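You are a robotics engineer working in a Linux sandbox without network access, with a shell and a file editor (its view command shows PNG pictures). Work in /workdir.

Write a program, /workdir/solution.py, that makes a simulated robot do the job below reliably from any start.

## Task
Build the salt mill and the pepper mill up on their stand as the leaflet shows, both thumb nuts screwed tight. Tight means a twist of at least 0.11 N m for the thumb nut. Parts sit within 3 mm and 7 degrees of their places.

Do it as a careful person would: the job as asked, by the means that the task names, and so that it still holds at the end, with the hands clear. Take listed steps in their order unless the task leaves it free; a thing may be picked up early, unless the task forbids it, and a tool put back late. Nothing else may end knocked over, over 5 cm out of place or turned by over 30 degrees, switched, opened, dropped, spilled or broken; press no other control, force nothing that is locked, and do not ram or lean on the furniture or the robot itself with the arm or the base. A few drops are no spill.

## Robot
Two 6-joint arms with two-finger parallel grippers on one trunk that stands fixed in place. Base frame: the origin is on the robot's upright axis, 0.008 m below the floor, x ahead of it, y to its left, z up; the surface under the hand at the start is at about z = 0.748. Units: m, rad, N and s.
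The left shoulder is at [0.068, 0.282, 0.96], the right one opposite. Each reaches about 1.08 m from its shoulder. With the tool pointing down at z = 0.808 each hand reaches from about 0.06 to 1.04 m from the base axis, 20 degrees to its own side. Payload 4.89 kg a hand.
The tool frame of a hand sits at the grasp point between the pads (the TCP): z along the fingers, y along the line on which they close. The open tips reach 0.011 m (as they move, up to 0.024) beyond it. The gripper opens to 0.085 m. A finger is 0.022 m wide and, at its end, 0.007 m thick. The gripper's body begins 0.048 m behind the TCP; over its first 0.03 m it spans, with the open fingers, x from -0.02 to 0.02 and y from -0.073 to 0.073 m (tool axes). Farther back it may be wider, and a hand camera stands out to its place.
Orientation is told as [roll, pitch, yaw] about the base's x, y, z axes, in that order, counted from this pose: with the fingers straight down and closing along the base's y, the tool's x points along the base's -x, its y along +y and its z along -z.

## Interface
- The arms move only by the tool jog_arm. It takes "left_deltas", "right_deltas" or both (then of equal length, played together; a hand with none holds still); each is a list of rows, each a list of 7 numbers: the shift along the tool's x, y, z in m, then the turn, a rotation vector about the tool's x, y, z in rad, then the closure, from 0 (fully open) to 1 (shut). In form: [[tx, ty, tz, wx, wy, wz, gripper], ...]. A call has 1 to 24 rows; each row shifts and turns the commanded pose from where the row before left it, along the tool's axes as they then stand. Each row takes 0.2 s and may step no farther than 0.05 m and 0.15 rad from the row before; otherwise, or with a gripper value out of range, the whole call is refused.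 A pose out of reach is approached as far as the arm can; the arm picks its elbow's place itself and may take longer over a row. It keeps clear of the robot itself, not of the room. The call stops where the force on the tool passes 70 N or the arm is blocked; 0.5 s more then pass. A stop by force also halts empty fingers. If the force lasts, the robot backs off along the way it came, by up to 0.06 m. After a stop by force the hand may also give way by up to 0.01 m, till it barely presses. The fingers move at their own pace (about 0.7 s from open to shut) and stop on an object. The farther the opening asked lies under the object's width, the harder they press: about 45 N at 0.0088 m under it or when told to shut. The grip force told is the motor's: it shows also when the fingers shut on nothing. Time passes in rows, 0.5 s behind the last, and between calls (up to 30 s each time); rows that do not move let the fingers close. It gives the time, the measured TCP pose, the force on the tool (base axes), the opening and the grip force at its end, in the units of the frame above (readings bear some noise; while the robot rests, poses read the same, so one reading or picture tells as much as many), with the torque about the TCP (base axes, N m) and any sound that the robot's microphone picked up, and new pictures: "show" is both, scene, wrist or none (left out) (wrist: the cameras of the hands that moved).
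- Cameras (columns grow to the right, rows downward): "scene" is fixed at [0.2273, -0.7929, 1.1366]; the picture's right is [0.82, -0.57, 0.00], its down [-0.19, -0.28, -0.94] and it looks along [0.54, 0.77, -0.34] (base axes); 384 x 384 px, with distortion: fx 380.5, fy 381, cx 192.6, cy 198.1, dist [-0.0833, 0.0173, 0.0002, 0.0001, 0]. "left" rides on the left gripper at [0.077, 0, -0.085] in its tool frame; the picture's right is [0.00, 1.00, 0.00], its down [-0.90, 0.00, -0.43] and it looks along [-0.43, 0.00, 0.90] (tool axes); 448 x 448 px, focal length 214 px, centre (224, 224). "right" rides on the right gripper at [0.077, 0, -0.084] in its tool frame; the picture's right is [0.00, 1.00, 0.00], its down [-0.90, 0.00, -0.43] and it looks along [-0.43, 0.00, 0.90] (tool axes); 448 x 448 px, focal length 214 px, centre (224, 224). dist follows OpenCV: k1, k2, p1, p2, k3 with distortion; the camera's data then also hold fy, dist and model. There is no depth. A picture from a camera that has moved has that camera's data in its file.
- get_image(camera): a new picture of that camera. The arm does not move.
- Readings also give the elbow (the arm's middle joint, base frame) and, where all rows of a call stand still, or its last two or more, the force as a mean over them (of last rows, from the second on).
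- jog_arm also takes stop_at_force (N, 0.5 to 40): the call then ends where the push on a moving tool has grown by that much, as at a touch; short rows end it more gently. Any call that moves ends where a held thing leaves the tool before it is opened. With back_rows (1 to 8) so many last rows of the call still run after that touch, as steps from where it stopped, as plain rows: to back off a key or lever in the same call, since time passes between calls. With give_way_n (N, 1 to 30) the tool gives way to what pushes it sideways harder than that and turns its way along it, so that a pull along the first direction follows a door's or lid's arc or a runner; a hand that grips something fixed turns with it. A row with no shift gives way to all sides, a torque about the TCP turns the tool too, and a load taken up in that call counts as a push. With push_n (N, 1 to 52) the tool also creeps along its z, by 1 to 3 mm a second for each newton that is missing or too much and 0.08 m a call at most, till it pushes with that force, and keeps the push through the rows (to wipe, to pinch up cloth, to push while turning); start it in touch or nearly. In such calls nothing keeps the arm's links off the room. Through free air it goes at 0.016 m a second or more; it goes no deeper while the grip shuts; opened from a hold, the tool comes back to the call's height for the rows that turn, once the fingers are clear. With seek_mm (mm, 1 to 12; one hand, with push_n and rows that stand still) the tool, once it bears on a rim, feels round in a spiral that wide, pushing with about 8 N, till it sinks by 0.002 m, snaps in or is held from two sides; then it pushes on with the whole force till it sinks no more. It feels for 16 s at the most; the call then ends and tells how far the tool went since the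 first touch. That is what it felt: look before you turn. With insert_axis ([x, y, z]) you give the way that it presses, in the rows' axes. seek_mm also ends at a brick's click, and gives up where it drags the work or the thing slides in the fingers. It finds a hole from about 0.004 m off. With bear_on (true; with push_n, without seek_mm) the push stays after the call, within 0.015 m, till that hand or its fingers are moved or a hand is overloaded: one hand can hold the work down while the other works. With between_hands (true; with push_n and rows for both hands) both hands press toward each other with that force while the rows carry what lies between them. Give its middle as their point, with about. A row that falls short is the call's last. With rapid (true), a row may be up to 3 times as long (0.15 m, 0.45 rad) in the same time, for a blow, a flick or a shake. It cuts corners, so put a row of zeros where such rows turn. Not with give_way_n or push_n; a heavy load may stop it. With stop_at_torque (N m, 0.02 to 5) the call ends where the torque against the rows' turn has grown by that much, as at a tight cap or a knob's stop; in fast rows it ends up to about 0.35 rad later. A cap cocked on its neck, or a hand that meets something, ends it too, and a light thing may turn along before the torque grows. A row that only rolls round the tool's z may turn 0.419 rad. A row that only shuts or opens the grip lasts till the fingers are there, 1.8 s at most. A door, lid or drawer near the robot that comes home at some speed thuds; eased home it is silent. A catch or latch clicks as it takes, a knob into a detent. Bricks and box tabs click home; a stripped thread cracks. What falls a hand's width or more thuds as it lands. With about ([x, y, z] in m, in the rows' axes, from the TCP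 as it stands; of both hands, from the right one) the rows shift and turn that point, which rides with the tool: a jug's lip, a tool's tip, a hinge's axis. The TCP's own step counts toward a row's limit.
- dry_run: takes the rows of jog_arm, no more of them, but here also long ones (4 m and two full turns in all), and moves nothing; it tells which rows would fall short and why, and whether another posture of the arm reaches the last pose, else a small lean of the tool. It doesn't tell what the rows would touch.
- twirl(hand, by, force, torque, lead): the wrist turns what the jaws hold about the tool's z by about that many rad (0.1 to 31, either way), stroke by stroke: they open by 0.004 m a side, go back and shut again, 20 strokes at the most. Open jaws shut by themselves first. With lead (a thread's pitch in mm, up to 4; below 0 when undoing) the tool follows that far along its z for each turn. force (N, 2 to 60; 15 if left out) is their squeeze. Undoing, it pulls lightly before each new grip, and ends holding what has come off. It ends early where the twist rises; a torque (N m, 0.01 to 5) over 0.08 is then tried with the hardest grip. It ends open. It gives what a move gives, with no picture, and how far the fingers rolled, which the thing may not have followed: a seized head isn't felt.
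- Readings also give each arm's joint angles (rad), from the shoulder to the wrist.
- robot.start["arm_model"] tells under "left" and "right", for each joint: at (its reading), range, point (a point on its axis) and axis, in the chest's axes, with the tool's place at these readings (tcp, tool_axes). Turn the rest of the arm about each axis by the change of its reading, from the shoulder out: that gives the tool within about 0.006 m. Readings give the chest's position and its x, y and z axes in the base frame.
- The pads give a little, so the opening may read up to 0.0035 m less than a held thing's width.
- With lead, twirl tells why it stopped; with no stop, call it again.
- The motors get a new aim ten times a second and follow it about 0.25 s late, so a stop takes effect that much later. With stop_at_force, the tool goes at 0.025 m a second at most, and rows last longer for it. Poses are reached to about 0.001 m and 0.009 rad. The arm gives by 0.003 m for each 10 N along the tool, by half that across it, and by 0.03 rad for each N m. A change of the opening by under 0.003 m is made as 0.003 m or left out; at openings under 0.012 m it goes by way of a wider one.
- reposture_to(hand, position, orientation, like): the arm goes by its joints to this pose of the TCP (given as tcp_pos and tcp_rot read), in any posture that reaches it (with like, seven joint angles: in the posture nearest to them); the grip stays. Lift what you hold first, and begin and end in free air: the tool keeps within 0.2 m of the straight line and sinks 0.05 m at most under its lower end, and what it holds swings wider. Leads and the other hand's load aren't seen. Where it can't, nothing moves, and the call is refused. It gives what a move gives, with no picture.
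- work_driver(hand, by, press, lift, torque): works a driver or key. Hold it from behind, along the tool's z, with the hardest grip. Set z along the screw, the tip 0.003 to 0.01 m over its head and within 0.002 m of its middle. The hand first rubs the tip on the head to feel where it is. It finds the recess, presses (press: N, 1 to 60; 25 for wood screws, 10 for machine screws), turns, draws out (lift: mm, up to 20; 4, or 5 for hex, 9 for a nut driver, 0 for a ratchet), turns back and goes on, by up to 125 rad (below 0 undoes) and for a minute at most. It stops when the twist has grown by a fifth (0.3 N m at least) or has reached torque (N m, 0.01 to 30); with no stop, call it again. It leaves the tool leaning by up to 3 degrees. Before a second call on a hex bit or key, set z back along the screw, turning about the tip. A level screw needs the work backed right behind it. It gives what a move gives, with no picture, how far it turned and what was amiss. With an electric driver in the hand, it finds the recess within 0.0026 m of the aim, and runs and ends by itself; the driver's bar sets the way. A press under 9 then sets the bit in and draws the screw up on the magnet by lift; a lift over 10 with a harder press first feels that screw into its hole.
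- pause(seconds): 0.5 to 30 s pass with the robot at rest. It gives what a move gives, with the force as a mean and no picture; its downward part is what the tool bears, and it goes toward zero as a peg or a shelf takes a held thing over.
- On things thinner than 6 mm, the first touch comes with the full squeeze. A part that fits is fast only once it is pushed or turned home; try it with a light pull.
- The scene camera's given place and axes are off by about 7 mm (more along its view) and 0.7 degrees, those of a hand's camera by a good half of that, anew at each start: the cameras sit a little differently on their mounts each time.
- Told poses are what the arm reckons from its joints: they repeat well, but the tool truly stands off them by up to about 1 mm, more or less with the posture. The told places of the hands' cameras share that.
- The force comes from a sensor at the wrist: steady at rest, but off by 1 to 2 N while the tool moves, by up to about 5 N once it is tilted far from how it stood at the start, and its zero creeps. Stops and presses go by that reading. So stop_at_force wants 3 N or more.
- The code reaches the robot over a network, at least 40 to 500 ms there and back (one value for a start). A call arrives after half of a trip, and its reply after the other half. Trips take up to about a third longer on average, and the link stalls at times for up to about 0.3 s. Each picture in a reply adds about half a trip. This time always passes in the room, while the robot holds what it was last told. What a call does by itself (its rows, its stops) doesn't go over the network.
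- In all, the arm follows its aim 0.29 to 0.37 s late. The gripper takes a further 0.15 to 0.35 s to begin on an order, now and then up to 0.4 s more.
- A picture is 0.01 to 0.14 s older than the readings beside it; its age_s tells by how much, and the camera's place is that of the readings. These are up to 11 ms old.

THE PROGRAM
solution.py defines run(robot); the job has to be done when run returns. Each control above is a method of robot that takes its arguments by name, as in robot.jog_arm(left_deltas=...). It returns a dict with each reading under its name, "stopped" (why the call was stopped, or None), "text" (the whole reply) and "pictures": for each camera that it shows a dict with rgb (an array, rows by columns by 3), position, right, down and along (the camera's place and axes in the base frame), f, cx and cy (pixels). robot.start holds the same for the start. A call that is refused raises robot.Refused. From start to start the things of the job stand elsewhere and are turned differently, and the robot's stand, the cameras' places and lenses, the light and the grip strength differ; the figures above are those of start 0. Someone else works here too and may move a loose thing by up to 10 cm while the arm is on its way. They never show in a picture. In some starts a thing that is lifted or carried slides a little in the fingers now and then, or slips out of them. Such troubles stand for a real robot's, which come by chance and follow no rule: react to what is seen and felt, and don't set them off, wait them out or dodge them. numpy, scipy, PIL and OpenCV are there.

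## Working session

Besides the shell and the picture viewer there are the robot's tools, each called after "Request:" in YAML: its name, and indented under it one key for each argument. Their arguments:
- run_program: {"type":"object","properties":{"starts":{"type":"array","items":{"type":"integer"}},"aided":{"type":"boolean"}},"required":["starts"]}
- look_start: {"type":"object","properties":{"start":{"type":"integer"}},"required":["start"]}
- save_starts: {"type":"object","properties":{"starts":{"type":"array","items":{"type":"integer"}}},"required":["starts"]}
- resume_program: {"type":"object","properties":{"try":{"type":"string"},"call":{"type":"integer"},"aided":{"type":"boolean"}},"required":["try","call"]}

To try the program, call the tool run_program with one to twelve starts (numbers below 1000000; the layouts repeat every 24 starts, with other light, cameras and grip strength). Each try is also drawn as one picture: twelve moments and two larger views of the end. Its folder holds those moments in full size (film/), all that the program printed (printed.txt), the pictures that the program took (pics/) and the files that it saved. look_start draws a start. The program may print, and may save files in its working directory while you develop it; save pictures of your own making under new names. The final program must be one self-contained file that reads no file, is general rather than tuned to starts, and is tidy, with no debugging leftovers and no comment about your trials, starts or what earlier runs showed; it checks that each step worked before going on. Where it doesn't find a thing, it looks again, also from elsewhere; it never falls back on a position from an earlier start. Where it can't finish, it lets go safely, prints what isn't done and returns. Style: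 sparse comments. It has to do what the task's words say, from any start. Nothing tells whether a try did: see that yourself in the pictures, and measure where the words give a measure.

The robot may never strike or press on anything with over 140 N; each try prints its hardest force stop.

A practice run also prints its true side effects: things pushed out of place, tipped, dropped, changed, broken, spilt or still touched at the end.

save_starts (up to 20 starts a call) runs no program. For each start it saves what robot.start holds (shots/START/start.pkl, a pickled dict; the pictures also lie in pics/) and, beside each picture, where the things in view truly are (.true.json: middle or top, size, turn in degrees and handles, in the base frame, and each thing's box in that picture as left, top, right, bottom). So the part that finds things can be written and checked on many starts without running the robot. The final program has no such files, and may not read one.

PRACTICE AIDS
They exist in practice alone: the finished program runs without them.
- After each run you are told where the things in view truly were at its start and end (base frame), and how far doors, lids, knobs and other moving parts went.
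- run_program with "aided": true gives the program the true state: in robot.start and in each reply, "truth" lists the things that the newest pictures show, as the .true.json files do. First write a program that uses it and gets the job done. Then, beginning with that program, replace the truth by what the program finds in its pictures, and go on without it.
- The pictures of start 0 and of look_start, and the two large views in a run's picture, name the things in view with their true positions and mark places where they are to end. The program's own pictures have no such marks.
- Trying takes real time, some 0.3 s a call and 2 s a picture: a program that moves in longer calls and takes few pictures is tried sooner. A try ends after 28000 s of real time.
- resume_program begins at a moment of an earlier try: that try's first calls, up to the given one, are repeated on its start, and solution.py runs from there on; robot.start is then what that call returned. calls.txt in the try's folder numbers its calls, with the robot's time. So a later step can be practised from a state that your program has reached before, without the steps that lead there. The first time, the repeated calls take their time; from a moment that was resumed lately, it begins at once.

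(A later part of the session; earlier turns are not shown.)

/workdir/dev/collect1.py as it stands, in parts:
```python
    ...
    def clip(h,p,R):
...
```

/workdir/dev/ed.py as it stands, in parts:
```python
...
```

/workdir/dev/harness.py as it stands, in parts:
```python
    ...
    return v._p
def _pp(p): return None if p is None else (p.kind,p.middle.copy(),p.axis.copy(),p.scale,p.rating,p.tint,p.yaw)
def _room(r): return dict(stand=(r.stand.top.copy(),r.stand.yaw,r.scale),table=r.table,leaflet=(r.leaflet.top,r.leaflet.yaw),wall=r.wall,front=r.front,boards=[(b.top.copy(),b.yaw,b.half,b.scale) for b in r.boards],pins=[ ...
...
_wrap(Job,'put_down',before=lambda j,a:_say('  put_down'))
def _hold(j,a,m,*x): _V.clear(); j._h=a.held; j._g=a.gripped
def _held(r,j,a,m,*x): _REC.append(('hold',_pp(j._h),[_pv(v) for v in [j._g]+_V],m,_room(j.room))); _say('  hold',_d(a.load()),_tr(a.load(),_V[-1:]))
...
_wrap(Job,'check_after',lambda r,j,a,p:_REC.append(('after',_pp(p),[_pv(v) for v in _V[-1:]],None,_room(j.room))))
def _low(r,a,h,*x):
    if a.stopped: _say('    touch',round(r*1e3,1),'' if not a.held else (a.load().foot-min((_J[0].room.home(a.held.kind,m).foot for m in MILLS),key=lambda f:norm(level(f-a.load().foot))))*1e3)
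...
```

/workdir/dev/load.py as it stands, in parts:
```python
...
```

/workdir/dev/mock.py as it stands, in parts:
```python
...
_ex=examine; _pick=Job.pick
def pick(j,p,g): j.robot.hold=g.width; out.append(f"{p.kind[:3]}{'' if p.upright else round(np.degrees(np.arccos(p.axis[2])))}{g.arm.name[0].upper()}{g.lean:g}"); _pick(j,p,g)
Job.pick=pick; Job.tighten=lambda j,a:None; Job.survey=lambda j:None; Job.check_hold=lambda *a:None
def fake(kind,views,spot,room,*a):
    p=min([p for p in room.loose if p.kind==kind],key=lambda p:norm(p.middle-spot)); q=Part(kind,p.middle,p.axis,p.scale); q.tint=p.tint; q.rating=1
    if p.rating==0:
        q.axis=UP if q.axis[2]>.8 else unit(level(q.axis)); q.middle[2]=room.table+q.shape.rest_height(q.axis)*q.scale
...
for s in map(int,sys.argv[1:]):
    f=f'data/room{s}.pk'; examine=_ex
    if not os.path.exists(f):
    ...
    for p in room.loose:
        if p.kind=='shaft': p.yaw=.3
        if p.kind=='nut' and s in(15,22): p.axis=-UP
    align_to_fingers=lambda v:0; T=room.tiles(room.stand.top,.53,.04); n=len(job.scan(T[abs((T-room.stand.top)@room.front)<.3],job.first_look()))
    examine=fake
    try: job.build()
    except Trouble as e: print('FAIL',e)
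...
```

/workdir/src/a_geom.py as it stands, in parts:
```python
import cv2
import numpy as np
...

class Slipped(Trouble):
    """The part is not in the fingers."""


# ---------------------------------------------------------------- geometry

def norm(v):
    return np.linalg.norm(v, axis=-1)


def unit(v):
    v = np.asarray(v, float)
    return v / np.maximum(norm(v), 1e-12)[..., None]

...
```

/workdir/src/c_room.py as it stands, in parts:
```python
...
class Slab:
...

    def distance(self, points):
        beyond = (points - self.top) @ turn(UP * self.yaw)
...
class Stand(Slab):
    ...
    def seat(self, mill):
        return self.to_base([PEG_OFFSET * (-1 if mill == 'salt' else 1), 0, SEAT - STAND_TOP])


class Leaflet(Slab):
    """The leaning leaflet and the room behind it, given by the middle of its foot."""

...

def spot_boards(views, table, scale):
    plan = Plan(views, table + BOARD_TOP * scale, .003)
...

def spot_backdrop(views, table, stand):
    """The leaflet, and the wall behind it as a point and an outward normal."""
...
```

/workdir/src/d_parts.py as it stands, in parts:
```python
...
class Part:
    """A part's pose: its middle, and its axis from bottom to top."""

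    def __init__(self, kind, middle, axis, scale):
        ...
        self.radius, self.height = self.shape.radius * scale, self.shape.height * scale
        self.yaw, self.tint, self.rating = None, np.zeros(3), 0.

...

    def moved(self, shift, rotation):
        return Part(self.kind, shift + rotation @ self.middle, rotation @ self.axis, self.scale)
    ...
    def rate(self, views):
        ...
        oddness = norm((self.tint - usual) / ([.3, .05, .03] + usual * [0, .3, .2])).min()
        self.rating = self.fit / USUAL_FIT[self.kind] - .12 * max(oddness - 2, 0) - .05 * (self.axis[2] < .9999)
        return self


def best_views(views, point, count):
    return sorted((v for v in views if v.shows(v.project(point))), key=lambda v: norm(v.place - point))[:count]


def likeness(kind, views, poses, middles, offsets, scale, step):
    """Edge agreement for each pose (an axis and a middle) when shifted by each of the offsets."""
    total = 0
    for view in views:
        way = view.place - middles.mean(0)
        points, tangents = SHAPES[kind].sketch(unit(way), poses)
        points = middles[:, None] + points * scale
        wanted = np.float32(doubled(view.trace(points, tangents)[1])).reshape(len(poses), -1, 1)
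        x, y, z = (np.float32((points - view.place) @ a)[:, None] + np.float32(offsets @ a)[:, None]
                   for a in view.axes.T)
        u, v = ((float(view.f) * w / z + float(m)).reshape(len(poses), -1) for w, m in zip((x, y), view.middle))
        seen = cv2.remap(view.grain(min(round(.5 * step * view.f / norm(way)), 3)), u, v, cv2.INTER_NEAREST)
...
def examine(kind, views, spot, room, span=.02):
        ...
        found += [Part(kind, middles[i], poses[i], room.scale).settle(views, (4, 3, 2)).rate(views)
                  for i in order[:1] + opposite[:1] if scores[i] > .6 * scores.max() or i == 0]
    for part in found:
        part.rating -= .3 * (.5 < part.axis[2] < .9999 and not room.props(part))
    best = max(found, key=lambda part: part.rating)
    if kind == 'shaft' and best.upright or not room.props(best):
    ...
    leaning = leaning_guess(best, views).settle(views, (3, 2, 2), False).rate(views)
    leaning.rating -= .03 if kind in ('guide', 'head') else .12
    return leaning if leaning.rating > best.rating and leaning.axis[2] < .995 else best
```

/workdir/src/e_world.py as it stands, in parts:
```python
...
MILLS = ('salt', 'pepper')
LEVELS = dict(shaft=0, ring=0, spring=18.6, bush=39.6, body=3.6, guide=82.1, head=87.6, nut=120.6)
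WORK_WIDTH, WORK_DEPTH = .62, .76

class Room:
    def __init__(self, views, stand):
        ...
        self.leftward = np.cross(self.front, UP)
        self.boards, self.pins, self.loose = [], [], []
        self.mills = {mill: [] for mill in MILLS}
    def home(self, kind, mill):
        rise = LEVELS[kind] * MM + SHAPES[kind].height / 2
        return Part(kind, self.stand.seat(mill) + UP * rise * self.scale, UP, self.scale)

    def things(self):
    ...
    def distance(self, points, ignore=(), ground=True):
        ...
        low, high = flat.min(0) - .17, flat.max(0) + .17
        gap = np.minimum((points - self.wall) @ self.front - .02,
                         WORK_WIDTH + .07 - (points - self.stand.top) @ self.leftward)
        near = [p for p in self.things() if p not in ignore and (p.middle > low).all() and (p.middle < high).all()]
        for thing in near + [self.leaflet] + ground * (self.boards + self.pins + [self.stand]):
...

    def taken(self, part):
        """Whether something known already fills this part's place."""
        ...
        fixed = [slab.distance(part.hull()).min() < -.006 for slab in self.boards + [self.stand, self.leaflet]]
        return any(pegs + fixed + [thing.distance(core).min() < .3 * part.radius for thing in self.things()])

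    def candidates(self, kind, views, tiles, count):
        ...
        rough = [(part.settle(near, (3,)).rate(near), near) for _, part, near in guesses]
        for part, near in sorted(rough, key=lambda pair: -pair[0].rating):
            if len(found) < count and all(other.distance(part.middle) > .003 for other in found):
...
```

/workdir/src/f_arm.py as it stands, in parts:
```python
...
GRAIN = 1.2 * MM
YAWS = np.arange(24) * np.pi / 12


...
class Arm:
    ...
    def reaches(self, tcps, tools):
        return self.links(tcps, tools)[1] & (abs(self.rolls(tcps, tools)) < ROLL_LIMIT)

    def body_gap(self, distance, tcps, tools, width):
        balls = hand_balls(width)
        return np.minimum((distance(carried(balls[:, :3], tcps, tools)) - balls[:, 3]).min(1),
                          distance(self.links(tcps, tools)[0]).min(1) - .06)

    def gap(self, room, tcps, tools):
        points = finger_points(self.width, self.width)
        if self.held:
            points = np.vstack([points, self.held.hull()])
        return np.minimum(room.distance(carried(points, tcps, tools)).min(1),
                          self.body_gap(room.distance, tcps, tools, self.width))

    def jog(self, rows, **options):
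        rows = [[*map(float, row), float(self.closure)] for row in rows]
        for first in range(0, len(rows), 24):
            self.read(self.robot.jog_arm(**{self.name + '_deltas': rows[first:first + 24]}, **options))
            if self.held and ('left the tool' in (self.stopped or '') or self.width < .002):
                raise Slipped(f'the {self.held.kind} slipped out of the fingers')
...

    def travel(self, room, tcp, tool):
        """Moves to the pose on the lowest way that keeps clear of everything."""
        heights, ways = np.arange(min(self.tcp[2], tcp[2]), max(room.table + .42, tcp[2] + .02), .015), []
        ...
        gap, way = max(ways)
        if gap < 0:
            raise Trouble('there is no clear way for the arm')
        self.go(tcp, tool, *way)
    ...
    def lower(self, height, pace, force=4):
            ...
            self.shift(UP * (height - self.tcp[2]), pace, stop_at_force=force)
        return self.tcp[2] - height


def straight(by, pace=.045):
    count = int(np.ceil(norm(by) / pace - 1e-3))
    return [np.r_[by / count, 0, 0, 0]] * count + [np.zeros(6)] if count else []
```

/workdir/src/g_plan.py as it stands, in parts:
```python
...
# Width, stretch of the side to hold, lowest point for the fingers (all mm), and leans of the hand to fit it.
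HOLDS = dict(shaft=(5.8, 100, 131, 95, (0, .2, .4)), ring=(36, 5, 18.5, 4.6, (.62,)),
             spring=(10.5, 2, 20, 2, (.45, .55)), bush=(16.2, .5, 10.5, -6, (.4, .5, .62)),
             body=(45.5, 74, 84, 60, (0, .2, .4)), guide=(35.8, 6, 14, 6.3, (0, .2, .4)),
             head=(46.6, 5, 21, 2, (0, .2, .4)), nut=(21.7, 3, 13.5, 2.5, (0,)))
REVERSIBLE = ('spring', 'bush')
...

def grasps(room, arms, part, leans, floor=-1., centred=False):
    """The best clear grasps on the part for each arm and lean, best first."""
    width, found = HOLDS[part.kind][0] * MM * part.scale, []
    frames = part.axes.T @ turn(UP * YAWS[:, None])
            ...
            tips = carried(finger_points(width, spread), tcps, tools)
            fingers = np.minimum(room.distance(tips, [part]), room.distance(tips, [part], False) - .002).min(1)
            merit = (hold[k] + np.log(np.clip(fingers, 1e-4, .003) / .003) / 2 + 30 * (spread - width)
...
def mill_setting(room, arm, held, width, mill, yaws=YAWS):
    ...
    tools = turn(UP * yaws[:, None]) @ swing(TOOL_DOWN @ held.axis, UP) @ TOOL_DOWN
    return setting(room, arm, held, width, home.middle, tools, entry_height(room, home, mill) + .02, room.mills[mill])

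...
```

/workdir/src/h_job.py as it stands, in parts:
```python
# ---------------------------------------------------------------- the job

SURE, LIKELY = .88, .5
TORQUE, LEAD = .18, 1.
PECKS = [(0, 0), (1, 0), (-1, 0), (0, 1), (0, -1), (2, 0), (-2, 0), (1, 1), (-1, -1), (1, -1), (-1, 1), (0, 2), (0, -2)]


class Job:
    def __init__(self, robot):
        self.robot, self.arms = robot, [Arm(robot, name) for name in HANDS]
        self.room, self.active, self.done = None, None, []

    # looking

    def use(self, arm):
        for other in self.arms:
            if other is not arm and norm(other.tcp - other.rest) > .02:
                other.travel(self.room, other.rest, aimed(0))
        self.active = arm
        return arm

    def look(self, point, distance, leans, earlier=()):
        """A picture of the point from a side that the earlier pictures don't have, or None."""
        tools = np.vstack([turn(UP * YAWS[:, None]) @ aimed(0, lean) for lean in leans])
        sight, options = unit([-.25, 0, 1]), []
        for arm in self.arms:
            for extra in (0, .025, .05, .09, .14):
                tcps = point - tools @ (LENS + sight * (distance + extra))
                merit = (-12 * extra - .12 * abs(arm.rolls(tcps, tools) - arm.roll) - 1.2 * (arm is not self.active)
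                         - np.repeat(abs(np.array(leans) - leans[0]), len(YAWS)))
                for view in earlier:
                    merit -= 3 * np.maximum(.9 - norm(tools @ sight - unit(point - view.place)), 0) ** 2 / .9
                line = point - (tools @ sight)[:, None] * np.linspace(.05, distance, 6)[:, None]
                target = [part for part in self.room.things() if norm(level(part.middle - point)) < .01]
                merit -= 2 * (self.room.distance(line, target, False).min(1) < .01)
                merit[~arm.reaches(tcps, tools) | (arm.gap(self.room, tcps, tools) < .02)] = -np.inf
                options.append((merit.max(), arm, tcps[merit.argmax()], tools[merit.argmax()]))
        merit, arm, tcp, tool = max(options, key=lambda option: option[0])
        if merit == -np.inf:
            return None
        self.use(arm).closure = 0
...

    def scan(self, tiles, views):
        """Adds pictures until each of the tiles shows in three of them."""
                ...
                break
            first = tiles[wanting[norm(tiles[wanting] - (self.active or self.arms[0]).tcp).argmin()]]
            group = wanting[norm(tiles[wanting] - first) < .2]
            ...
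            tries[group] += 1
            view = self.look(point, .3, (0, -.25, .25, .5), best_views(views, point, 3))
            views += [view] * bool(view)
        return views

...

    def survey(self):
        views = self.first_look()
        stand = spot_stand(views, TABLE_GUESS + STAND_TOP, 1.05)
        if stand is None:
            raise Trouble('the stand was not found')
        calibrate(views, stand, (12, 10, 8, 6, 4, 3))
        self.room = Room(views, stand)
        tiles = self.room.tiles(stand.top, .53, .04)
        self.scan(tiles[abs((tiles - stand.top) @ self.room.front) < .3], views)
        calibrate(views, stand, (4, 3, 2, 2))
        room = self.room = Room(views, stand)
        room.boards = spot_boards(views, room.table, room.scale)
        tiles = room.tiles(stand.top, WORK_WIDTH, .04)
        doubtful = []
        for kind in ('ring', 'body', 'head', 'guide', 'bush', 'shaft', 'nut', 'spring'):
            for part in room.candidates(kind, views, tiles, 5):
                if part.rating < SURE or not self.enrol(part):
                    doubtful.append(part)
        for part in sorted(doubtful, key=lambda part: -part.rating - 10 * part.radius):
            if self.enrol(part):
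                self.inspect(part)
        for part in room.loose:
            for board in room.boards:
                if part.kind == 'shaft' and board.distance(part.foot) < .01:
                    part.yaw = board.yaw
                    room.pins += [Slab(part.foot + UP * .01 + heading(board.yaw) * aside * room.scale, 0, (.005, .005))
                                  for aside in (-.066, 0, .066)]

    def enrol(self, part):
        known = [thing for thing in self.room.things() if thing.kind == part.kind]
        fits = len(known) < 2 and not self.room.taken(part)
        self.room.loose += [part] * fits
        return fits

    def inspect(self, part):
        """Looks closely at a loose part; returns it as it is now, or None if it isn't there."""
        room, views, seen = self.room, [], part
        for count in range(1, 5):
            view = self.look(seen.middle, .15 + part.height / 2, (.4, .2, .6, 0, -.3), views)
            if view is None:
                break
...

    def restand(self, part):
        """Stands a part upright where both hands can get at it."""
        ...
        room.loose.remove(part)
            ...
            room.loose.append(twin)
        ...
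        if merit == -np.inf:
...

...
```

View /workdir/m.png

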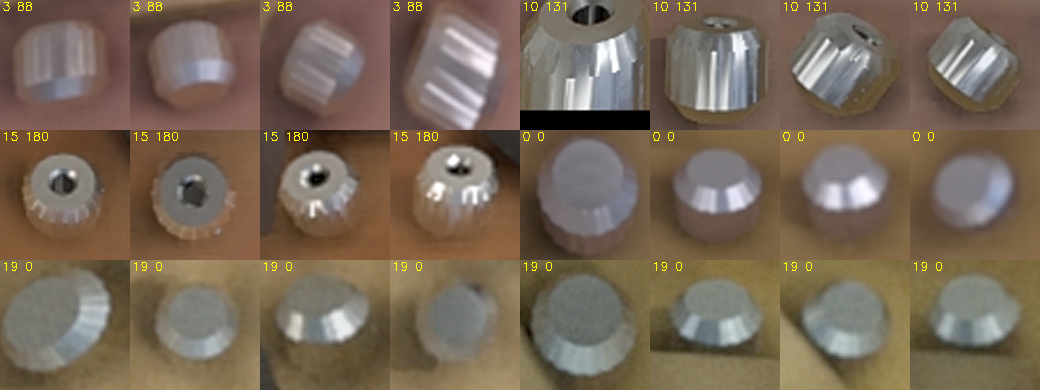

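```bash
cd /workdir && export OMP_NUM_THREADS=1 && PYTHONPATH=dev python3 - <<'E'
from ed import *
sub('d',""" - .05 * (self.axis[2] < .9999)
        return self
""",""" - .05 * (self.axis[2] < .9999)
        if self.kind == 'nut':
            self.rating += self.sheen([view for view in views if norm(view.place - self.middle) < .23])
        return self

    def sheen(self, views):
        \"\"\"A nut mirrors the table, but its cap looks plain and its knurl, if lit, streaked along the axis.\"\"\"
        ways, marks, streaks = heading(YAWS) @ self.axes, [], []
        cap = self.foot + self.axis * self.height + ways * self.radius * np.array([.15, .3, .4])[:, None, None]
        knurl = self.middle + ways * self.radius + self.axis * self.height * np.array([-.2, -.05, .1])[:, None, None]
        for view in views:
            eye = unit(view.place - self.middle)
            lit = (ways @ eye > .5) & (2 * (ways @ eye) * ways[:, 2] > eye[2] + .2)
            if eye @ self.axis > .45:
                marks.append(norm(sample(view.grain(), view.project(cap))).mean() - .15)
            if lit.any():
                streaks.append(view.agreement(knurl[:, lit], self.axis)[0].mean() - .3)
        return .7 * (np.mean(streaks or [0]) - max(np.mean(marks or [0]), 0))
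""")
sub('f',"YAWS = np.arange(24) * np.pi / 12\n","")
sub('a',"HANDS =","YAWS = np.arange(24) * np.pi / 12\nHANDS =")
sub('d',"for i in order[:1] + opposite[:1] if scores[i] > .6 * scores.max() or i == 0]","for i in (order if kind == 'nut' and span > .015 else order[:1] + opposite[:1])\n                  if scores[i] > .6 * scores.max() or i == 0]")
E
cat > /tmp/a.py <<'E'
exec(open('dev/common.py').read())
rt=Part.rate; L=[]
def rate(p,V): L.append(p); return rt(p,V)
Part.rate=rate
for s in STARTS:
    d,mk,st=setup(s)
    if not os.path.exists(f'data/room{s}.pk'): continue
    room=pickle.load(open(f'data/room{s}.pk','rb'))[0]; A=None
    for t in d['T']:
        if 'nut' in t['name']:
            p=np.array(t['centre']); A=A or [mk(c) for c in d['close']]; V=[v for v in best_views(A,p,4) if norm(v.place-p)<.23]
            if len(V)<2: continue
            L.clear(); t0=time.time(); q=examine('nut',V,p+[.002,.002,0],room); B={}
            for x in sorted(L,key=lambda x:-x.rating): B.setdefault((round(np.degrees(np.arccos(x.axis[2].clip(-1,1)))/10)*10,int(np.sign(round(level(x.axis)@q.axis,1)))),x)
            print(s,t['tilt'],len(V),(q.middle-p)*1e3,f'{time.time()-t0:.1f}s',' '.join(f'{k}:{x.rating:.2f}({x.sheen(V):.2f})' for k,x in list(B.items())[:4]))
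E
python3 /tmp/a.py
```

```text
0 0 2 [-0.18 -0.79  0.2 ] 0.2s (0, 0):1.15(0.00) (180, 0):0.70(0.00) (130, 0):0.50(0.00) (90, 0):0.26(-0.19)
1 0 3 [0.71 0.61 0.05] 0.3s (0, 0):0.99(-0.06) (180, 0):0.52(0.00) (130, 0):0.32(-0.18) (90, 0):0.21(-0.20)
3 88 4 [-0.43  0.62  0.7 ] 0.3s (90, 1):0.73(0.04) (0, 0):0.60(-0.16) (180, 0):0.59(0.00) (90, 0):0.18(-0.26)
9 0 2 [-0.3   1.06 -0.04] 0.2s (0, 0):1.02(0.00) (180, 0):0.64(0.00) (130, 0):0.64(0.00) (90, 0):0.25(-0.15)
9 0 4 [-0.19  0.36 -0.04] 0.2s (0, 0):1.03(0.00) (180, 0):0.45(0.00) (130, 0):0.39(0.00) (90, 0):0.20(-0.21)
10 131 4 [-0.66  0.08  0.09] 0.4s (130, 1):0.82(0.19) (130, -1):0.48(0.06) (180, 0):0.39(0.00) (0, 0):0.24(-0.30)
11 0 2 [-0.6   0.24 -0.31] 0.1s (0, 0):1.12(0.00) (180, 0):0.62(0.00) (130, 0):0.55(0.00) (90, 0):0.28(-0.09)
11 0 2 [-1.25 -0.83 -0.31] 0.1s (0, 0):1.12(0.00) (180, 0):0.55(0.00) (130, 0):0.52(0.00)
12 0 2 [-0.21  0.56  0.35] 0.1s (0, 0):1.20(0.00) (180, 0):0.68(0.00) (130, 0):0.44(0.00) (90, 0):0.13(-0.20)
12 0 3 [-0.31  0.42  0.35] 0.2s (0, 0):1.16(-0.01) (180, 0):0.68(0.00) (130, 0):0.04(-0.52)
15 180 3 [ 0.01  0.4  -0.74] 0.2s (180, 0):0.96(0.00) (130, 0):0.68(0.00) (0, 0):0.61(-0.38)
15 0 4 [-0.17  0.09 -0.74] 0.2s (0, 0):1.24(-0.00) (180, 0):0.73(0.00) (130, 0):0.58(0.00) (90, 0):-0.16(-0.67)
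16 0 4 [-0.1   0.16 -0.24] 0.3s (0, 0):1.17(0.00) (180, 0):0.73(0.00) (130, 0):0.70(0.00)
16 0 4 [-0.76 -0.76 -0.24] 0.2s (0, 0):1.23(0.00) (180, 0):0.75(0.00) (130, 0):0.54(0.00)
19 0 2 [-0.33 -0.76 -0.2 ] 0.1s (0, 0):1.07(0.00) (130, 0):0.63(0.00)
19 0 4 [-0.95 -0.65  0.01] 0.4s (0, 0):0.93(0.00) (30, 0):0.53(-0.12) (180, 0):0.52(0.00) (130, 0):0.51(0.00)
22 0 4 [0.66 0.01 0.07] 0.2s (0, 0):1.08(0.00) (180, 0):0.56(0.00) (130, 0):0.46(0.00)
22 0 2 [-1.11 -0.09  0.07] 0.1s (0, 0):1.18(0.00) (180, 0):0.71(0.00) (130, 0):0.58(0.00)
```

```bash
cd /workdir && export OMP_NUM_THREADS=1 && cp -r src /tmp/src_bak && PYTHONPATH=dev python3 - <<'E'
from ed import *
sub('d',"- max(np.mean(marks or [0]), 0))\n","- max(np.mean(marks or [0]), 0)) + .12 * bool(streaks)\n")
sub('d',"self.yaw, self.tint, self.rating = None, np.zeros(3), 0.","self.square, self.tint, self.rating, self.misses = None, np.zeros(3), 0., 0")
sub('d','''"""A part's pose: its middle, and its axis from bottom to top."""''','''"""A part's pose: its middle, its axis from bottom to top and, if known, a side of a shaft's square socket."""''')
span('d',"    def moved(","    def distance(",'''    def at(self, middle, axis):
        part = copy.copy(self)
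        part.middle, part.axis = np.array(middle), unit(axis)
        return part

    def moved(self, shift, rotation=np.eye(3)):
        part = self.at(shift + rotation @ self.middle, rotation @ self.axis)
        part.square = None if self.square is None else rotation @ self.square
        return part

''')
sub('a',"import cv2","import copy\n\nimport cv2")
span('a',"class Slipped","# -----",'''class Slipped(Trouble):
    """The part is not in the fingers."""


class Obstructed(Trouble):
    """Something is where nothing was known to be."""


class Misplaced(Trouble):
    """The stand is not where it was."""


''')
# boards
span('c',"def spot_boards","def spot_backdrop",'''def spot_boards(views, table, stand):
    plan = Plan(views, table + BOARD_TOP * stand.scale, .003)
    grain, half = blur(plan.grain(), .7), BOARD_HALF * stand.scale
    beside = stand.distance(plan.points()) > .09

    def response(yaw):
        u, v = np.abs(plan.stencil(yaw, .19))
        along = np.float32(grain @ [np.cos(2 * yaw), np.sin(2 * yaw)])
        return beside * filtered(along, (abs(u - half[0]) < .002) & (v < half[1]),
                                 (abs(v - half[1]) < .002) & (u < half[0])) / 2

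    found, boards = [], []
    for score, top, yaw in plan.peaks(response, np.arange(0, np.pi, .025), 8, .04):
        board = Slab(top, yaw, BOARD_HALF, stand.scale)
        board.settle(views, (3, 2, 2))
        found.append((score + board.agreement(views), board))
    for score, board in sorted(found, key=lambda pair: -pair[0]):
        if score > .45 and all(other.distance(board.top) > .09 for other in boards):
            boards.append(board)
    return boards[:2]


''')
sub('c','''SEAT - STAND_TOP])
''','''SEAT - STAND_TOP])

    def labels(self):
        return [Slab(self.to_base([x, -.0417, .02]), self.yaw, (.025, .008), self.scale) for x in (-PEG_OFFSET, PEG_OFFSET)]
''')
sub('d','''        part.rating -= .3 * (.5 < part.axis[2] < .9999 and not room.props(part))
''','''        part.rating -= .3 * (.5 < part.axis[2] < .9999 and not room.props(part)) + room.doubt(part)
''')
sub('d',"leaning.rating -= .03 if kind in ('guide', 'head') else .12","leaning.rating -= room.doubt(leaning) + (.03 if kind in ('guide', 'head') else .12)")
sub('e','''    def taken(self''','''    def doubt(self, part):
        """The stand's edges and lettering are easily taken for a small part."""
        lettering = min(label.distance(part.middle) for label in self.stand.labels()) < .012
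        return .15 * (self.stand.distance(part.middle - UP * .03) < .01) + .45 * (lettering and part.kind == 'spring')

    def uncharted(self):
        """The height up to which parts that are not located for sure may stand."""
        known = [part.kind for part in self.things() + self.in_hand if part.rating > LIKELY]
        heights = [SHAPES[kind].height for kind in ORDER if known.count(kind) < 2]
        return self.table + (max(heights) + BOARD_TOP) * self.scale if heights else self.table

    def taken(self''')
sub('e',"self.boards, self.pins, self.loose = [], [], []","self.boards, self.pins, self.loose, self.in_hand, self.mistaken = [], [], [], [], []")
sub('e',"WORK_WIDTH, WORK_DEPTH = .62, .76","WORK_WIDTH, WORK_DEPTH, PARKED_WIDTH = .62, .76, .66\nSURE, LIKELY, POSSIBLE = .75, .5, .3")
sub('e',"""        gap = np.minimum((points - self.wall) @ self.front - .02,
                         WORK_WIDTH + .07 - (points - self.stand.top) @ self.leftward)
""","""        left = np.maximum(WORK_WIDTH + .07 - (points - self.stand.top) @ self.leftward, PARKED_WIDTH - points[..., 1])
        gap = np.minimum((points - self.wall) @ self.front - .02, left)
""")
sub('e',"""        return Part(kind, self.stand.seat(mill) + UP * rise * self.scale, UP, self.scale)
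""","""        part = Part(kind, self.stand.seat(mill) + UP * rise * self.scale, UP, self.scale)
        part.rating = 1.
        return part
""")
sub('e',"""        return any(pegs + fixed + [thing.distance(core).min() < .3 * part.radius for thing in self.things()])""",
"""        others = self.things() + [ghost for ghost in self.mistaken if ghost.kind == part.kind]
        return any(pegs + fixed + [thing.distance(core).min() < .3 * part.radius for thing in others])""")
sub('e',"guide=82.1","guide=81.6")
sub('e',"key=lambda pair: -pair[0].rating):","key=lambda pair: self.doubt(pair[0]) - pair[0].rating):")
# arms
sub('f',"""        return self.links(tcps, tools)[1] & (abs(self.rolls(tcps, tools)) < ROLL_LIMIT)
""","""        hand = carried(np.array([[0, 0, 0], LENS, [0, 0, -.242]]), tcps, tools)
        own_side = (hand @ [-1.6, -self.side, 0]).max(1) < -.6
        return self.links(tcps, tools)[1] & own_side & (abs(self.rolls(tcps, tools)) < ROLL_LIMIT)

    def from_other(self, points):
        \"\"\"How far the points are from the other arm when that is parked.\"\"\"
        return norm(np.maximum(points * [1, self.side, -1] + [-.39, .3, 1.02], 0))
""")
span('f',"    def body_gap(","    def jog(",'''    def body_gap(self, distance, tcps, tools, width):
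        balls, links = hand_balls(width), self.links(tcps, tools)[0]
        points = np.hstack([carried(balls[:, :3], tcps, tools), links])
        radii = np.r_[balls[:, 3], [.06] * links.shape[1]]
        return (np.minimum(distance(points), self.from_other(points)) - radii).min(1)

    def gap(self, room, tcps, tools):
        def distance(points):
            return np.minimum(room.distance(points), points[..., 2] - room.uncharted())

        width = max(self.width, FULL_OPEN * (1 - self.closure))
        tips = finger_points(min(self.width, FULL_OPEN * (1 - self.closure)), width)
        if self.held:
            tips = np.vstack([tips, self.held.hull()])
        return np.minimum(distance(carried(tips, tcps, tools)).min(1), self.body_gap(distance, tcps, tools, width))

''')
sub('f','''    def travel(self, room, tcp, tool):
        """Moves to the pose on the lowest way that keeps clear of everything."""''','''    def way(self, room, tcp, tool):
        """The lowest way to the pose that keeps clear of everything, or None."""''')
sub('f','''        if gap < 0:
            raise''','''        return way if gap > 0 else None

    def travel(self, room, tcp, tool):
        way = self.way(room, tcp, tool)
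        if way is None:
            raise''')
sub('g',"ring=(36, 5, 18.5, 4.6,","ring=(35.6, 5, 18.5, 5.8,")
sub('g',"spring=(10.5,","spring=(11,"); sub('g',"head=(46.6,","head=(47.3,"); sub('g',"guide=(35.8,","guide=(35.3,")
sub('g',"def grasps(room, arms, part, leans, floor=-1., centred=False):","def grasps(room, arms, part, leans, floor=-1., centred=False, under=()):")
sub('g',"""            fingers = np.minimum(room.distance(tips, [part]), room.distance(tips, [part], False) - .002).min(1)""",
"""            fingers = np.minimum(room.distance(tips, ignore), room.distance(tips, ignore, False) - .002).min(1)""")
sub('g',"width, found = HOLDS[part.kind][0] * MM * part.scale, []","width, found, ignore = HOLDS[part.kind][0] * MM * part.scale, [], [part, *under]")
sub('g',"""    return setting(room, arm, held, width, home.middle, tools, entry""","""    tip = held.foot + held.axis * entry_height(room, home, mill)
    if home.kind != 'shaft' and abs(tip[0]) < .019 and tip[2] < -.044:
        return None
    return setting(room, arm, held, width, home.middle, tools, entry""")
E
python3 - <<'E'
s=open('/workdir/src/h_job.py').read()
a=s.index("    def scan(");b=s.index("    def survey(")
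c=s.index("    def restand(");d=s.index("    def yaws(")
new='''# ---------------------------------------------------------------- the job

TORQUE, LEAD, THREAD = .18, 1., 6.2 * MM
PECKS = [(0, 0), (1, 0), (-1, 0), (0, 1), (0, -1), (2, 0), (-2, 0), (1, 1), (-1, -1), (1, -1), (-1, 1), (0, 2), (0, -2)]


class Job:
    def __init__(self, robot):
        self.robot, self.arms = robot, [Arm(robot, name) for name in HANDS]
        self.room, self.active, self.done = None, self.arms[0], []
        self.stand_checked = False

    # looking

    def use(self, arm):
        for other in self.arms:
            if other is not arm and norm(other.tcp - other.rest) > .02:
                other.travel(self.room, other.rest, aimed(0))
        self.active = arm
        return arm

    def look(self, point, distance, leans, earlier=()):
        """A picture of the point from a side that the earlier pictures don't have, or None."""
        tools = np.vstack([turn(UP * YAWS[:, None]) @ aimed(0, lean) for lean in leans])
        sight, options = unit([-.25, 0, 1]), []
        line = point - (tools @ sight)[:, None] * np.linspace(.03, distance, 8)[:, None]
        target = [part for part in self.room.things() if norm(level(part.middle - point)) < .01]
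        appeal = -2. * (self.room.distance(line, target, False).min(1) < .01)
        appeal -= np.repeat(abs(np.array(leans) - leans[0]), len(YAWS))
        for view in earlier:
            appeal -= 3 * np.maximum(.9 - norm(tools @ sight - unit(point - view.place)), 0) ** 2 / .9
        for arm in self.arms:
            arm.closure = 0
            for extra in (0, .025, .05, .09, .14, .2):
                tcps = point - tools @ (LENS + sight * (distance + extra))
                merit = appeal - 12 * extra - .12 * abs(arm.rolls(tcps, tools) - arm.roll) - 1.2 * (arm is not self.active)
                merit[~arm.reaches(tcps, tools) | (arm.gap(self.room, tcps, tools) < .02)] = -np.inf
                options.append((merit.max(), arm, tcps[merit.argmax()], tools[merit.argmax()]))
        for merit, arm, tcp, tool in sorted(options, key=lambda option: -option[0]):
            way = merit > -np.inf and arm.way(self.room, tcp, tool)
            if way:
                self.use(arm).go(tcp, tool, *way)
                return arm.picture()
        return None

    def look_round(self, point, distance, count):
        views = []
        for _ in range(count):
            views += filter(None, [self.look(point, distance, (.5, .3, .7, 0), views)])
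        return views

'''+s[a:b].replace("(self.active or self.arms[0])","self.active").replace('''            view = self.look(point, .3, (0, -.25, .25, .5), best_views(views, point, 3))
            views += [view] * bool(view)
''','''            views += filter(None, [self.look(point, .3, (0, -.25, .25, .5), best_views(views, point, 3))])
''')+'''    def survey(self):
        views = self.first_look()
        stand = spot_stand(views, TABLE_GUESS + STAND_TOP, 1.05)
        if stand is None:
            raise Trouble('the stand was not found')
        calibrate(views, stand, (12, 10, 8, 6, 4, 3))
        self.room = Room(views, stand)
        tiles = self.room.tiles(stand.top, .53, .04)
        self.scan(tiles[abs((tiles - stand.top) @ self.room.front) < .3], views)
        calibrate(views, stand, (4, 3, 2, 2))
        room = self.room = Room(views, stand)
        room.boards = spot_boards(views, room.table, stand)
        tiles = room.tiles(stand.top, WORK_WIDTH, .04)
        found = [part for kind in ORDER for part in room.candidates(kind, views, tiles, 5) if part.rating > POSSIBLE]
        for part in sorted(found, key=lambda part: -part.rating - 10 * part.radius - 2.5 * part.height):
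            self.enrol(part)
        for part in sorted(room.loose, key=lambda part: -part.height):
            if part.rating < (SURE if part.height > .05 else LIKELY):
                part.rating = 0
                self.inspect(part)
        for part in room.loose:
            for board in room.boards:
                if part.kind == 'shaft' and part.upright and board.distance(part.foot) < .01:
                    part.square = heading(board.yaw)
                    room.pins += [Slab(part.foot + UP * .01 + part.square * aside * room.scale, 0, (.005, .005))
                                  for aside in (-.066, 0, .066)]

    def refind_stand(self):
        room, stand = self.room, self.room.stand
        views = self.scan(room.tiles(stand.top, .2, .04), [])
        stand.settle(views, (6, 4, 3, 2))
        if stand.agreement(views) < .35:
            stand = spot_stand(views, stand.top[2], stand.scale)
            if stand is None:
                raise Trouble('the stand was not found again')
            stand.settle(views, (10, 8, 6, 4, 3, 2))
        room.stand, self.stand_checked = stand, True
        room.mills = {mill: [room.home(part.kind, mill) for part in room.mills[mill]] for mill in MILLS}

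    def enrol(self, part):
        known = [thing for thing in self.room.things() if thing.kind == part.kind]
        fits = len(known) < 2 and not self.room.taken(part)
        self.room.loose += [part] * fits
        return fits

    def inspect(self, part):
        """Looks closely at a loose part; returns it as it is now, or None if it isn't there."""
        room, views, seen = self.room, [], part
        for count in range(1, 5):
            view = self.look(seen.middle, .15 + part.height / 2, (.4, .2, .6, 0, -.3), views)
            if view is None:
                break
            views.append(view)
            if count > 1:
                found = examine(part.kind, views, seen.middle, room)
                steady = found.axis @ seen.axis > .999 and norm(found.middle - seen.middle) < .0012
                enough = count >= 2 + part.misses + (part.kind == 'nut' or not found.upright)
                seen = found if found.rating > LIKELY else part
                if found.rating < POSSIBLE and count > 2 or found.rating > SURE and steady and enough:
                    break
        room.loose.remove(part)
        if seen is part or not self.enrol(seen):
            return None
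        if norm(seen.middle - part.middle) < .005:
            seen.square, seen.misses = part.square, part.misses
        return seen

    def seek(self, kind, spot):
        """Looks for a missing part in ever wider circles."""
        room, views = self.room, []
        for radius in (.16, .35, 1.2):
            tiles = room.tiles(spot, radius, .04)
            for part in room.candidates(kind, self.scan(tiles, views), tiles, 4):
                if part.rating > (.4 if radius < 1 else POSSIBLE) and self.enrol(part):
                    part = self.inspect(part)
                    if part:
                        return part
        room.mistaken = []
        raise Trouble(f'a {kind} was not found')

    def find(self, kind, mill):
        """The part for this mill, freshly measured."""
        room, fresh = self.room, None
        for _ in range(6):
            parts = [part for part in room.loose if part.kind == kind]
            if sum(part.kind == kind for part in room.things()) < 2:
                fresh = self.seek(kind, room.stand.top)
                continue
            if len(TINTS[kind]) > 1:
                part = max(parts, key=lambda part: part.tint[0] - part.tint[2])
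            else:
                part = fresh or min(parts, key=lambda part: norm(part.middle - self.active.tcp) + part.misses)
            if part is fresh:
                return part
            fresh = self.inspect(part) or self.seek(kind, part.middle)
        raise Trouble(f'the {kind} could not be told from the other one')

    def on_mill(self, kind, mill):
        """A part of this kind that sits upright at any height on the mill, or None."""
        home = self.room.home(kind, mill)
        views = self.look_round(home.middle, .18 + home.height / 2, 3)
        heights = np.arange(0, min(entry_height(self.room, home, mill), .03) + MM, MM)
        part = max((home.moved(UP * height).rate(views) for height in heights), key=lambda part: part.rating)
        return part if part.settle(views, (3, 2)).rate(views).rating > (.55 if kind == 'ring' else .4) else None

    # handling

    def pick(self, part, grasp):
        room, arm = self.room, self.use(grasp.arm)
        top = max(thing.hull()[:, 2].max() for thing in room.things() if norm(level(thing.middle - part.middle)) < .01)
        hover = grasp.tcp + UP * (top + .02 - (grasp.tcp[2] + finger_points(0, 0) @ grasp.tool[2]).min())
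        arm.closure = 1 - grasp.spread / FULL_OPEN
        part.misses += 1
        arm.travel(room, hover, grasp.tool)
        arm.trim(hover, grasp.tool)
        if part.misses == 1 and part.moved(0).rate([arm.picture()]).rating < .5 * part.rating:
            raise Trouble(f'the {part.kind} is not where it was seen')
        if arm.lower(grasp.tcp[2], .02, 5) > .002:
            arm.shift(hover - arm.tcp)
            raise Obstructed(f'the fingers met something on their way to the {part.kind}')
        arm.trim(grasp.tcp, grasp.tool)
        arm.open_to(0)
        width = arm.width
        if abs(width - grasp.width) > .003:
            arm.open_to(grasp.spread)
            arm.shift(hover - arm.tcp)
            raise Trouble(f'the fingers closed to {width / MM:.0f} mm, which is not the width of the {part.kind}')
        held = part.moved(-arm.tcp @ arm.tool, arm.tool.T)
        arm.held = held.at(held.middle * [1, 0, 1], held.axis * [1, 0, 1])
        arm.held.misses, room.in_hand = 0, [part]
        room.loose.remove(part)
        arm.shift(UP * max(.025, top - part.hull()[:, 2].max() + part.height * (top > room.table + .13)), .012)

    def let_go(self, arm, rise):
        arm.held, self.room.in_hand = None, []
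        arm.open_to(arm.width + .012)
        arm.shift(UP * rise, .03)

    def put_down(self, arm):
        room = self.room
        pose, _ = table_setting(room, arm, arm.held, arm.width, free_spots(room, self.arms))
        if pose is None:
            raise Trouble(f'there is no place to set the {arm.held.kind} down')
        tcp, tool = pose
        arm.travel(room, tcp + UP * (room.uncharted() - room.table + .025), tool)
        arm.trim(np.r_[tcp[:2], arm.tcp[2]], tool)
        arm.feel_down([(tcp[2] + .012, .005), (tcp[2] - .004, GRAIN)])
        room.loose.append(arm.load())
        self.let_go(arm, .05)

'''+s[c:d].replace("Part(part.kind, part.middle, part.axis * end, part.scale)","part.at(part.middle, part.axis * end)").replace("""            raise Trouble(f'no hand""","""            part.misses += 1
            raise Trouble(f'no hand""")+'''    def yaws(self, held):
        """The turns of the hand at which the held part fits."""
        if held.square is None:
            return YAWS
        x, y, _ = swing(TOOL_DOWN @ held.axis, UP) @ TOOL_DOWN @ held.square
        return self.room.stand.yaw - np.arctan2(y, x) + np.arange(4) * np.pi / 2

    def direct_grasp(self, part, mill, under=()):
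        floor, leans = HOLDS[part.kind][3:]
        straight_on = part.kind == 'nut' or part.kind == 'shaft' and part.square is None
        found = grasps(self.room, self.arms, part, (0,) if straight_on else leans, floor * MM * part.scale, straight_on, under)
        found = [g for g in found if mill_setting(self.room, g.arm, g.held, g.width, mill, self.yaws(g.held))]
        return found[3 * (part.misses // 2) % len(found)] if found else None

    def check_hold(self, arm):
        """Looks whether the stand is in its place and how far the part has slid down in the fingers."""
        view, load = arm.picture(), arm.load()
        slides = np.arange(-2, 20, .5) * MM
        ratings = np.array([load.moved(-UP * slide).rate([view]).rating for slide in slides])
        slide = slides[ratings.argmax()] * (ratings.max() > ratings[slides < 2.2 * MM].max() + .2)
        arm.held = arm.held.moved(-slide * arm.tool[2])
        view.hidden = view.hand | view.cover([part.hull() for part in self.room.things() + [load]], 2)
        checked, self.stand_checked = self.stand_checked, False
        if not checked and self.room.stand.agreement([view]) < .25:
            raise Misplaced('the stand is not where it was')
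        return slide

    def feel_square(self, arm, home, pose):
        """Finds the turn at which a shaft's socket goes over the peg, by trying turn after turn."""
        tcp, tool = pose
        sense, fitting = np.sign(arm.rolls(tcp, tool @ turn(UP * .1)) - arm.roll) * np.sign(arm.roll + 1e-9), []
        for step in range(24):
            turned = turn(UP * sense * step * .09) @ tool
            arm.go(home.middle - turned @ arm.held.middle + UP * .0105, turned)
            arm.trim(home.middle - turned @ arm.held.middle + UP * .0105, turned, arm.held.foot)
            if not arm.feel_down([(tcp[2] + .0025, GRAIN)]):
                fitting.append(step)
            elif fitting and fitting[0] > 0:
                break
            else:
                fitting = []
            arm.shift(UP * (tcp[2] + .0105 - arm.tcp[2]))
        arm.shift(UP * (tcp[2] + .03 - arm.tcp[2]))
        if not fitting:
            raise Misplaced('the shaft found no peg')
        arm.held.square = heading(self.room.stand.yaw) @ turn(UP * sense * np.mean(fitting) * .09) @ tool

    def insert(self, arm, mill):
        room, kind = self.room, arm.held.kind
        home = room.home(kind, mill)
        entry = entry_height(room, home, mill)
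        pose = mill_setting(room, arm, arm.held, arm.width, mill, self.yaws(arm.held))
        if pose is None:
            raise Trouble(f'the {mill} mill is out of reach')
        tcp, tool = pose
        arm.travel(room, tcp + UP * (entry + .022), tool)
        slide = self.check_hold(arm)
        if slide and kind == 'nut':
            raise Trouble('the nut has slid in the fingers')
        tcp = tcp + UP * slide
        if kind == 'shaft' and arm.held.square is None:
            self.feel_square(arm, home, (tcp, tool))
            return self.insert(arm, mill)
        arm.trim(tcp + UP * (entry + .007), tool, arm.held.foot)
        goal = tcp[2] + THREAD * room.scale * (kind == 'nut')
        for peck in PECKS:
            aside = GRAIN * (peck[0] * np.cross(tool[:, 1], UP) + peck[1] * tool[:, 1])
            arm.trim(np.r_[(tcp + aside)[:2], arm.tcp[2]], tool, arm.held.foot)
            if not arm.feel_down([(tcp[2] + entry - .005, .002), (goal + .008, .02), (goal - .008, .002)]):
                break
            if arm.tcp[2] - goal < .003:
                return None
            arm.shift(UP * .003)
        arm.shift(UP * (tcp[2] + entry + .022 - arm.tcp[2]), .01)
        raise Misplaced(f'the {kind} did not go on')

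    def tighten(self, arm):
        """Screws the nut down; one that jams before it has run down is undone and lifted off."""
        rolled, tight = 0, False
        for _ in range(7):
            arm.read(self.robot.twirl(hand=arm.name, by=20, force=15, torque=TORQUE, lead=LEAD))
            rolled += abs(arm.reply['fingers rolled'])
            tight = 'torque' in (arm.stopped or '')
            if tight:
                break
        if tight and rolled / (2 * np.pi) * LEAD * MM > THREAD / 2:
            return
        for _ in range(int(tight) * 2):
            arm.read(self.robot.twirl(hand=arm.name, by=-rolled / 2 - 2, force=40, lead=-LEAD))
        arm.open_to(0)
        arm.shift(UP * .03, .002, stop_at_force=8)
        raise Trouble('the nut jammed' if tight else 'the nut did not come tight')

    def mount(self, part, grasp, mill):
        room, arm = self.room, grasp.arm
        self.pick(part, grasp)
        self.insert(arm, mill)
        if part.kind == 'nut':
            self.tighten(arm)
        home = room.home(part.kind, mill)
        top = max(thing.hull()[:, 2].max() for thing in room.mills[mill] + [home])
        room.mills[mill].append(home)
        self.let_go(arm, top + .018 - (arm.tcp[2] + finger_points(0, 0) @ arm.tool[2]).min())
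        if home.moved(0).rate([arm.picture()]).rating < .2 and not self.on_mill(part.kind, mill):
            room.mills[mill].remove(home)
            raise Trouble(f'the {part.kind} is not on the mill')

    def fit(self, kind, mill):
        """One go at a part; tells whether it is now in its place."""
        room = self.room
        if self.fallen is not None:
            return self.retrieve(kind, mill)
        part = self.find(kind, mill)
        if part.misses > 3:
            room.loose.remove(part)
            room.mistaken.append(part)
            raise Trouble(f'what looked like a {kind} cannot be picked up')
        grasp = self.direct_grasp(part, mill) if part.upright else None
        if grasp is None:
            self.restand(part)
        else:
            self.mount(part, grasp, mill)
        return grasp is not None

    def retrieve(self, kind, mill):
        """Looks for a part that fell; tells whether it is now in its place."""
        room, spot, self.fallen = self.room, self.fallen, None
        home = room.home(kind, mill)
        part = norm(level(spot - home.middle)) < .02 and self.on_mill(kind, mill)
        if not part:
            self.seek(kind, spot)
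            return False
        if kind not in ('shaft', 'nut') and norm(part.middle - home.middle) < .003:
            room.mills[mill].append(home)
            return True
        room.loose.append(part)
        grasp = self.direct_grasp(part, mill, room.mills[mill])
        try:
            if grasp is None:
                raise Trouble(f'no hand can get at the {kind} on the mill')
            self.mount(part, grasp, mill)
        finally:
            if part in room.loose:
                room.loose.remove(part)
                self.fallen = spot
        return True

    def recover(self, trouble):
        room, arm = self.room, self.active
        if arm.held and isinstance(trouble, Slipped):
            self.fallen = arm.load().middle
            self.let_go(arm, 0)
        if arm.held:
            self.put_down(arm)
        if isinstance(trouble, Misplaced):
            self.refind_stand()
        if isinstance(trouble, Obstructed):
            for part in [part for part in room.loose if norm(level(part.middle - arm.tcp)) < .18]:
                self.inspect(part) or self.seek(part.kind, part.middle)

    def persist(self, kind, mill):
        trouble = None
        for _ in range(14):
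            try:
                self.recover(trouble)
                trouble = None
                if self.fit(kind, mill):
                    return
            except Trouble as error:
                trouble = error
                print(f'{mill} {kind}: {trouble}')
        raise Trouble(f'the {kind} of the {mill} mill could not be fitted')

    def build(self):
        self.survey()
        for kind in ORDER:
            for mill in MILLS:
                self.persist(kind, mill)
                self.done.append((kind, mill))


def run(robot):
    job = Job(robot)
    try:
        job.build()
    except (Trouble, robot.Refused) as trouble:
        print('Stopped:', trouble)
    job.use(None)
    missing = [f'{mill} {kind}' for kind in ORDER for mill in MILLS if (kind, mill) not in job.done]
    print('Not done: ' + ', '.join(missing) if missing else 'Both mills are built and their nuts are tight.')
'''
new=new.replace("self.stand_checked = False\n\n    # looking","self.stand_checked, self.fallen = False, None\n\n    # looking")
open('/workdir/src/h_job.py','w').write(new)
import sys; sys.path.insert(0,'/workdir/dev')
from ed import *
sub('f','''        return self.tcp[2] - height
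''','''        return self.tcp[2] - height

    def feel_down(self, stages):
        """Goes down by stages, each a height and a pace; tells whether it touched."""
        for height, pace in stages:
            if self.tcp[2] > height + MM / 2:
                self.lower(height, pace)
                if self.stopped:
                    return True
        return False
''')
H='dev/harness.py'
sub(H,"p.tint,p.yaw)","p.tint,p.square)")
span(H,"def _hold(","def _low(","""def _hold(j,a): _V.clear(); j._h=a.held
def _held(r,j,a): _REC.append(('hold',_pp(j._h),[_pv(v) for v in _V],None,_room(j.room))); _say('  hold',_d(a.load()),_tr(a.load(),_V[-1:]),f'slide{r*1e3:.1f} st{j.room.stand.agreement(_V[-1:]):.2f}')
_wrap(Job,'check_hold',_held,_hold)
_wrap(Job,'on_mill',lambda r,j,k,m:(_say('  on_mill',_d(r)),_REC.append(('on_mill',k,[_pv(v) for v in _V[-3:]],m,_room(j.room)))))
_wrap(Job,'refind_stand',lambda r,j:_say('  stand',j.room.stand.top*1e3,np.degrees(j.room.stand.yaw)))
_wrap(Job,'mount',lambda r,j,p,g,m:_say('  after',_d(j.room.home(p.kind,m).rate(_V[-1:])),_tr(j.room.home(p.kind,m),_V[-1:])))
""")
sub('dev/rec.py',"p.yaw=t","p.square=t")
M='dev/mock.py'
sub(M,"Job.check_hold=lambda *a:None","Job.check_hold=lambda *a:0; _fd=Arm.feel_down; Arm.feel_down=lambda a,st:_fd(a,st[:-1]+[(st[-1][0]+.004*(len(st)-1),.002)]) or True; _rate=Part.rate")
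sub(M,"examine=_ex","examine=_ex; Part.rate=_rate")
sub(M,"    examine=fake\n","    examine=fake; Part.rate=lambda p,v:p\n")
sub(M,"        if p.kind=='shaft': p.yaw=.3","        p.square=heading(.3) if p.kind=='shaft' else None; p.misses=0; p.rating=1; p.orig=True; room.in_hand=[]; room.mistaken=[]")
sub(M,"q.rating=1\n    if p.rating==0:","q.rating=1\n    if getattr(p,'handled',0):")
sub(M,"def pick(j,p,g): ","def pick(j,p,g): p.handled=1; ")
E
dev/mk.sh dev/harness.py && time python3 dev/mock.py 0 1 3 9 10 11 &  cd /workdir; sleep 2; OMP_NUM_THREADS=1 python3 dev/mock.py 12 15 16 19 21 22; wait
```

```text
12 25 672 17 (0.81, 0) shaL0 shaR0 rinR0.62 rinR0.62 sprR0.45 sprR0.45 busR0.4 busL0.4 bodL0.2 bodR0.2 gui43R0.35 guiR0 guiL0 heaR0 heaR0 nutL0 nutR0 nutR0
0 26 655 20 (0.82, 0) shaR0.2 shaR0 rinR0.62 rinR0.62 sprR0.45 sprR0.45 busR0.4 busR0.4 bodR0 bodR0.2 guiR0 guiR0 hea26R-0.2 heaR0 heaR0 nutR0 nutR0 nutL0 nutR0
1 25 671 23 (0.82, 0) shaL0 shaL0.2 rinL0.62 rinL0.62 spr90L0.6 sprL0.45 sprL0.55 busL0.4 busL0.4 bodL0 bodR0 guiR0 guiL0 hea18R0 heaR0 heaR0 nutR0 nutL0
3 24 803 22 (0.81, 0) shaL0 shaR0 rinR0.62 rinR0.62 sprR0.45 sprR0.45 busR0.4 busR0.4 bod90L1.7 bod90L-0.8 bodL0.2 bodR0.2 gui31R0 guiR0 guiL0 hea17R0 heaR0 heaR0 nutR0 nut180L2.2 nut90L0.7 nutL0
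pepper nut: no hand can get at the nut
pepper nut: no hand can get at the nut
pepper nut: no hand can get at the nut
pepper nut: no hand can get at the nut
pepper nut: what looked like a nut cannot be picked up
pepper nut: a nut was not found
pepper nut: a nut was not found
pepper nut: a nut was not found
pepper nut: a nut was not found
pepper nut: a nut was not found
pepper nut: a nut was not found
pepper nut: a nut was not found
pepper nut: a nut was not found
pepper nut: a nut was not found
FAIL the nut of the pepper mill could not be fitted
15 23 1943 56 (0.81, 0) shaL0 shaL0 rinL0.62 rinL0.62 sprL0.45 sprL0.45 busL0.4 busL0.4 bodL0 bod90R1.7 bod90R-0.8 bodR0 guiR0 guiL0 heaL0 heaL0 nut180R2.2 nut90R0.6 nutR0
9 26 683 22 (0.8, 0) shaL0 shaR0.2 rinR0.62 rinR0.62 sprR0.45 sprL0.45 busL0.4 busL0.4 bodL0.2 bodR0.4 guiL0 gui36R-0.2 guiR0 heaR0 hea20R0 heaR0 nutR0 nutL0
16 23 776 19 (0.81, 0) shaL0 shaR0 rinR0.62 rinR0.62 sprR0.45 spr90R0.6 sprR0.45 busR0.4 busR0.4 bod90R-0.95 bodR0 bod90R1.7 bod90R0.8 bodR0 guiL0 guiL0 heaR0 heaL0 nutR0 nutL0 nutL0
10 24 686 21 (0.82, 0) shaR0.4 shaR0 rinR0.62 rinR0.62 sprR0.45 sprR0.45 busR0.4 busR0.4 bod90L1.7 bod90L-0.8 bodL0.4 bodR0.4 guiR0 guiL0 heaR0 hea16L0 heaL0 nutL0 nutL0
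19 25 814 26 (0.81, 0) shaL0 shaR0 rinR0.62 rinR0.62 spr90R-1.7 spr90R-0.8 sprR0.45 sprR0.45 busR0.4 bus90R0.95 busR0.4 bodL0.4 bodR0.4 guiL0 gui23R-0.2 guiR0 heaR0 heaR0 nutR0 nutR0 nutL0 nutR0
11 25 727 19 (0.81, 0) shaL0 shaR0 rinR0.62 rinR0.62 sprR0.45 sprR0.45 busL0.4 busR0.4 bod90L2.4 bod90L-0.8 bodL0.2 bod90R0.95 bodR0 guiR0 gui43L0.2 guiL0 heaL0 heaL0 nutL0 nutR0Traceback (most recent call last):
  File "/workdir/dev/mock.py", line 30, in <module>
    d,mk,st=setup(s); V=[mk(c) for c in d['survey']]; room=Room(V,st); room.boards=spot_boards(V,room.table,room.scale)
                                                                                   ~~~~~~~~~~~^^^^^^^^^^^^^^^^^^^^^^^^^
  File "<string>", line 451, in spot_boards
AttributeError: 'numpy.float64' object has no attribute 'scale'. Did you mean: 'shape'?

real	2m8.236s
user	2m2.684s
sys	0m5.168s
```

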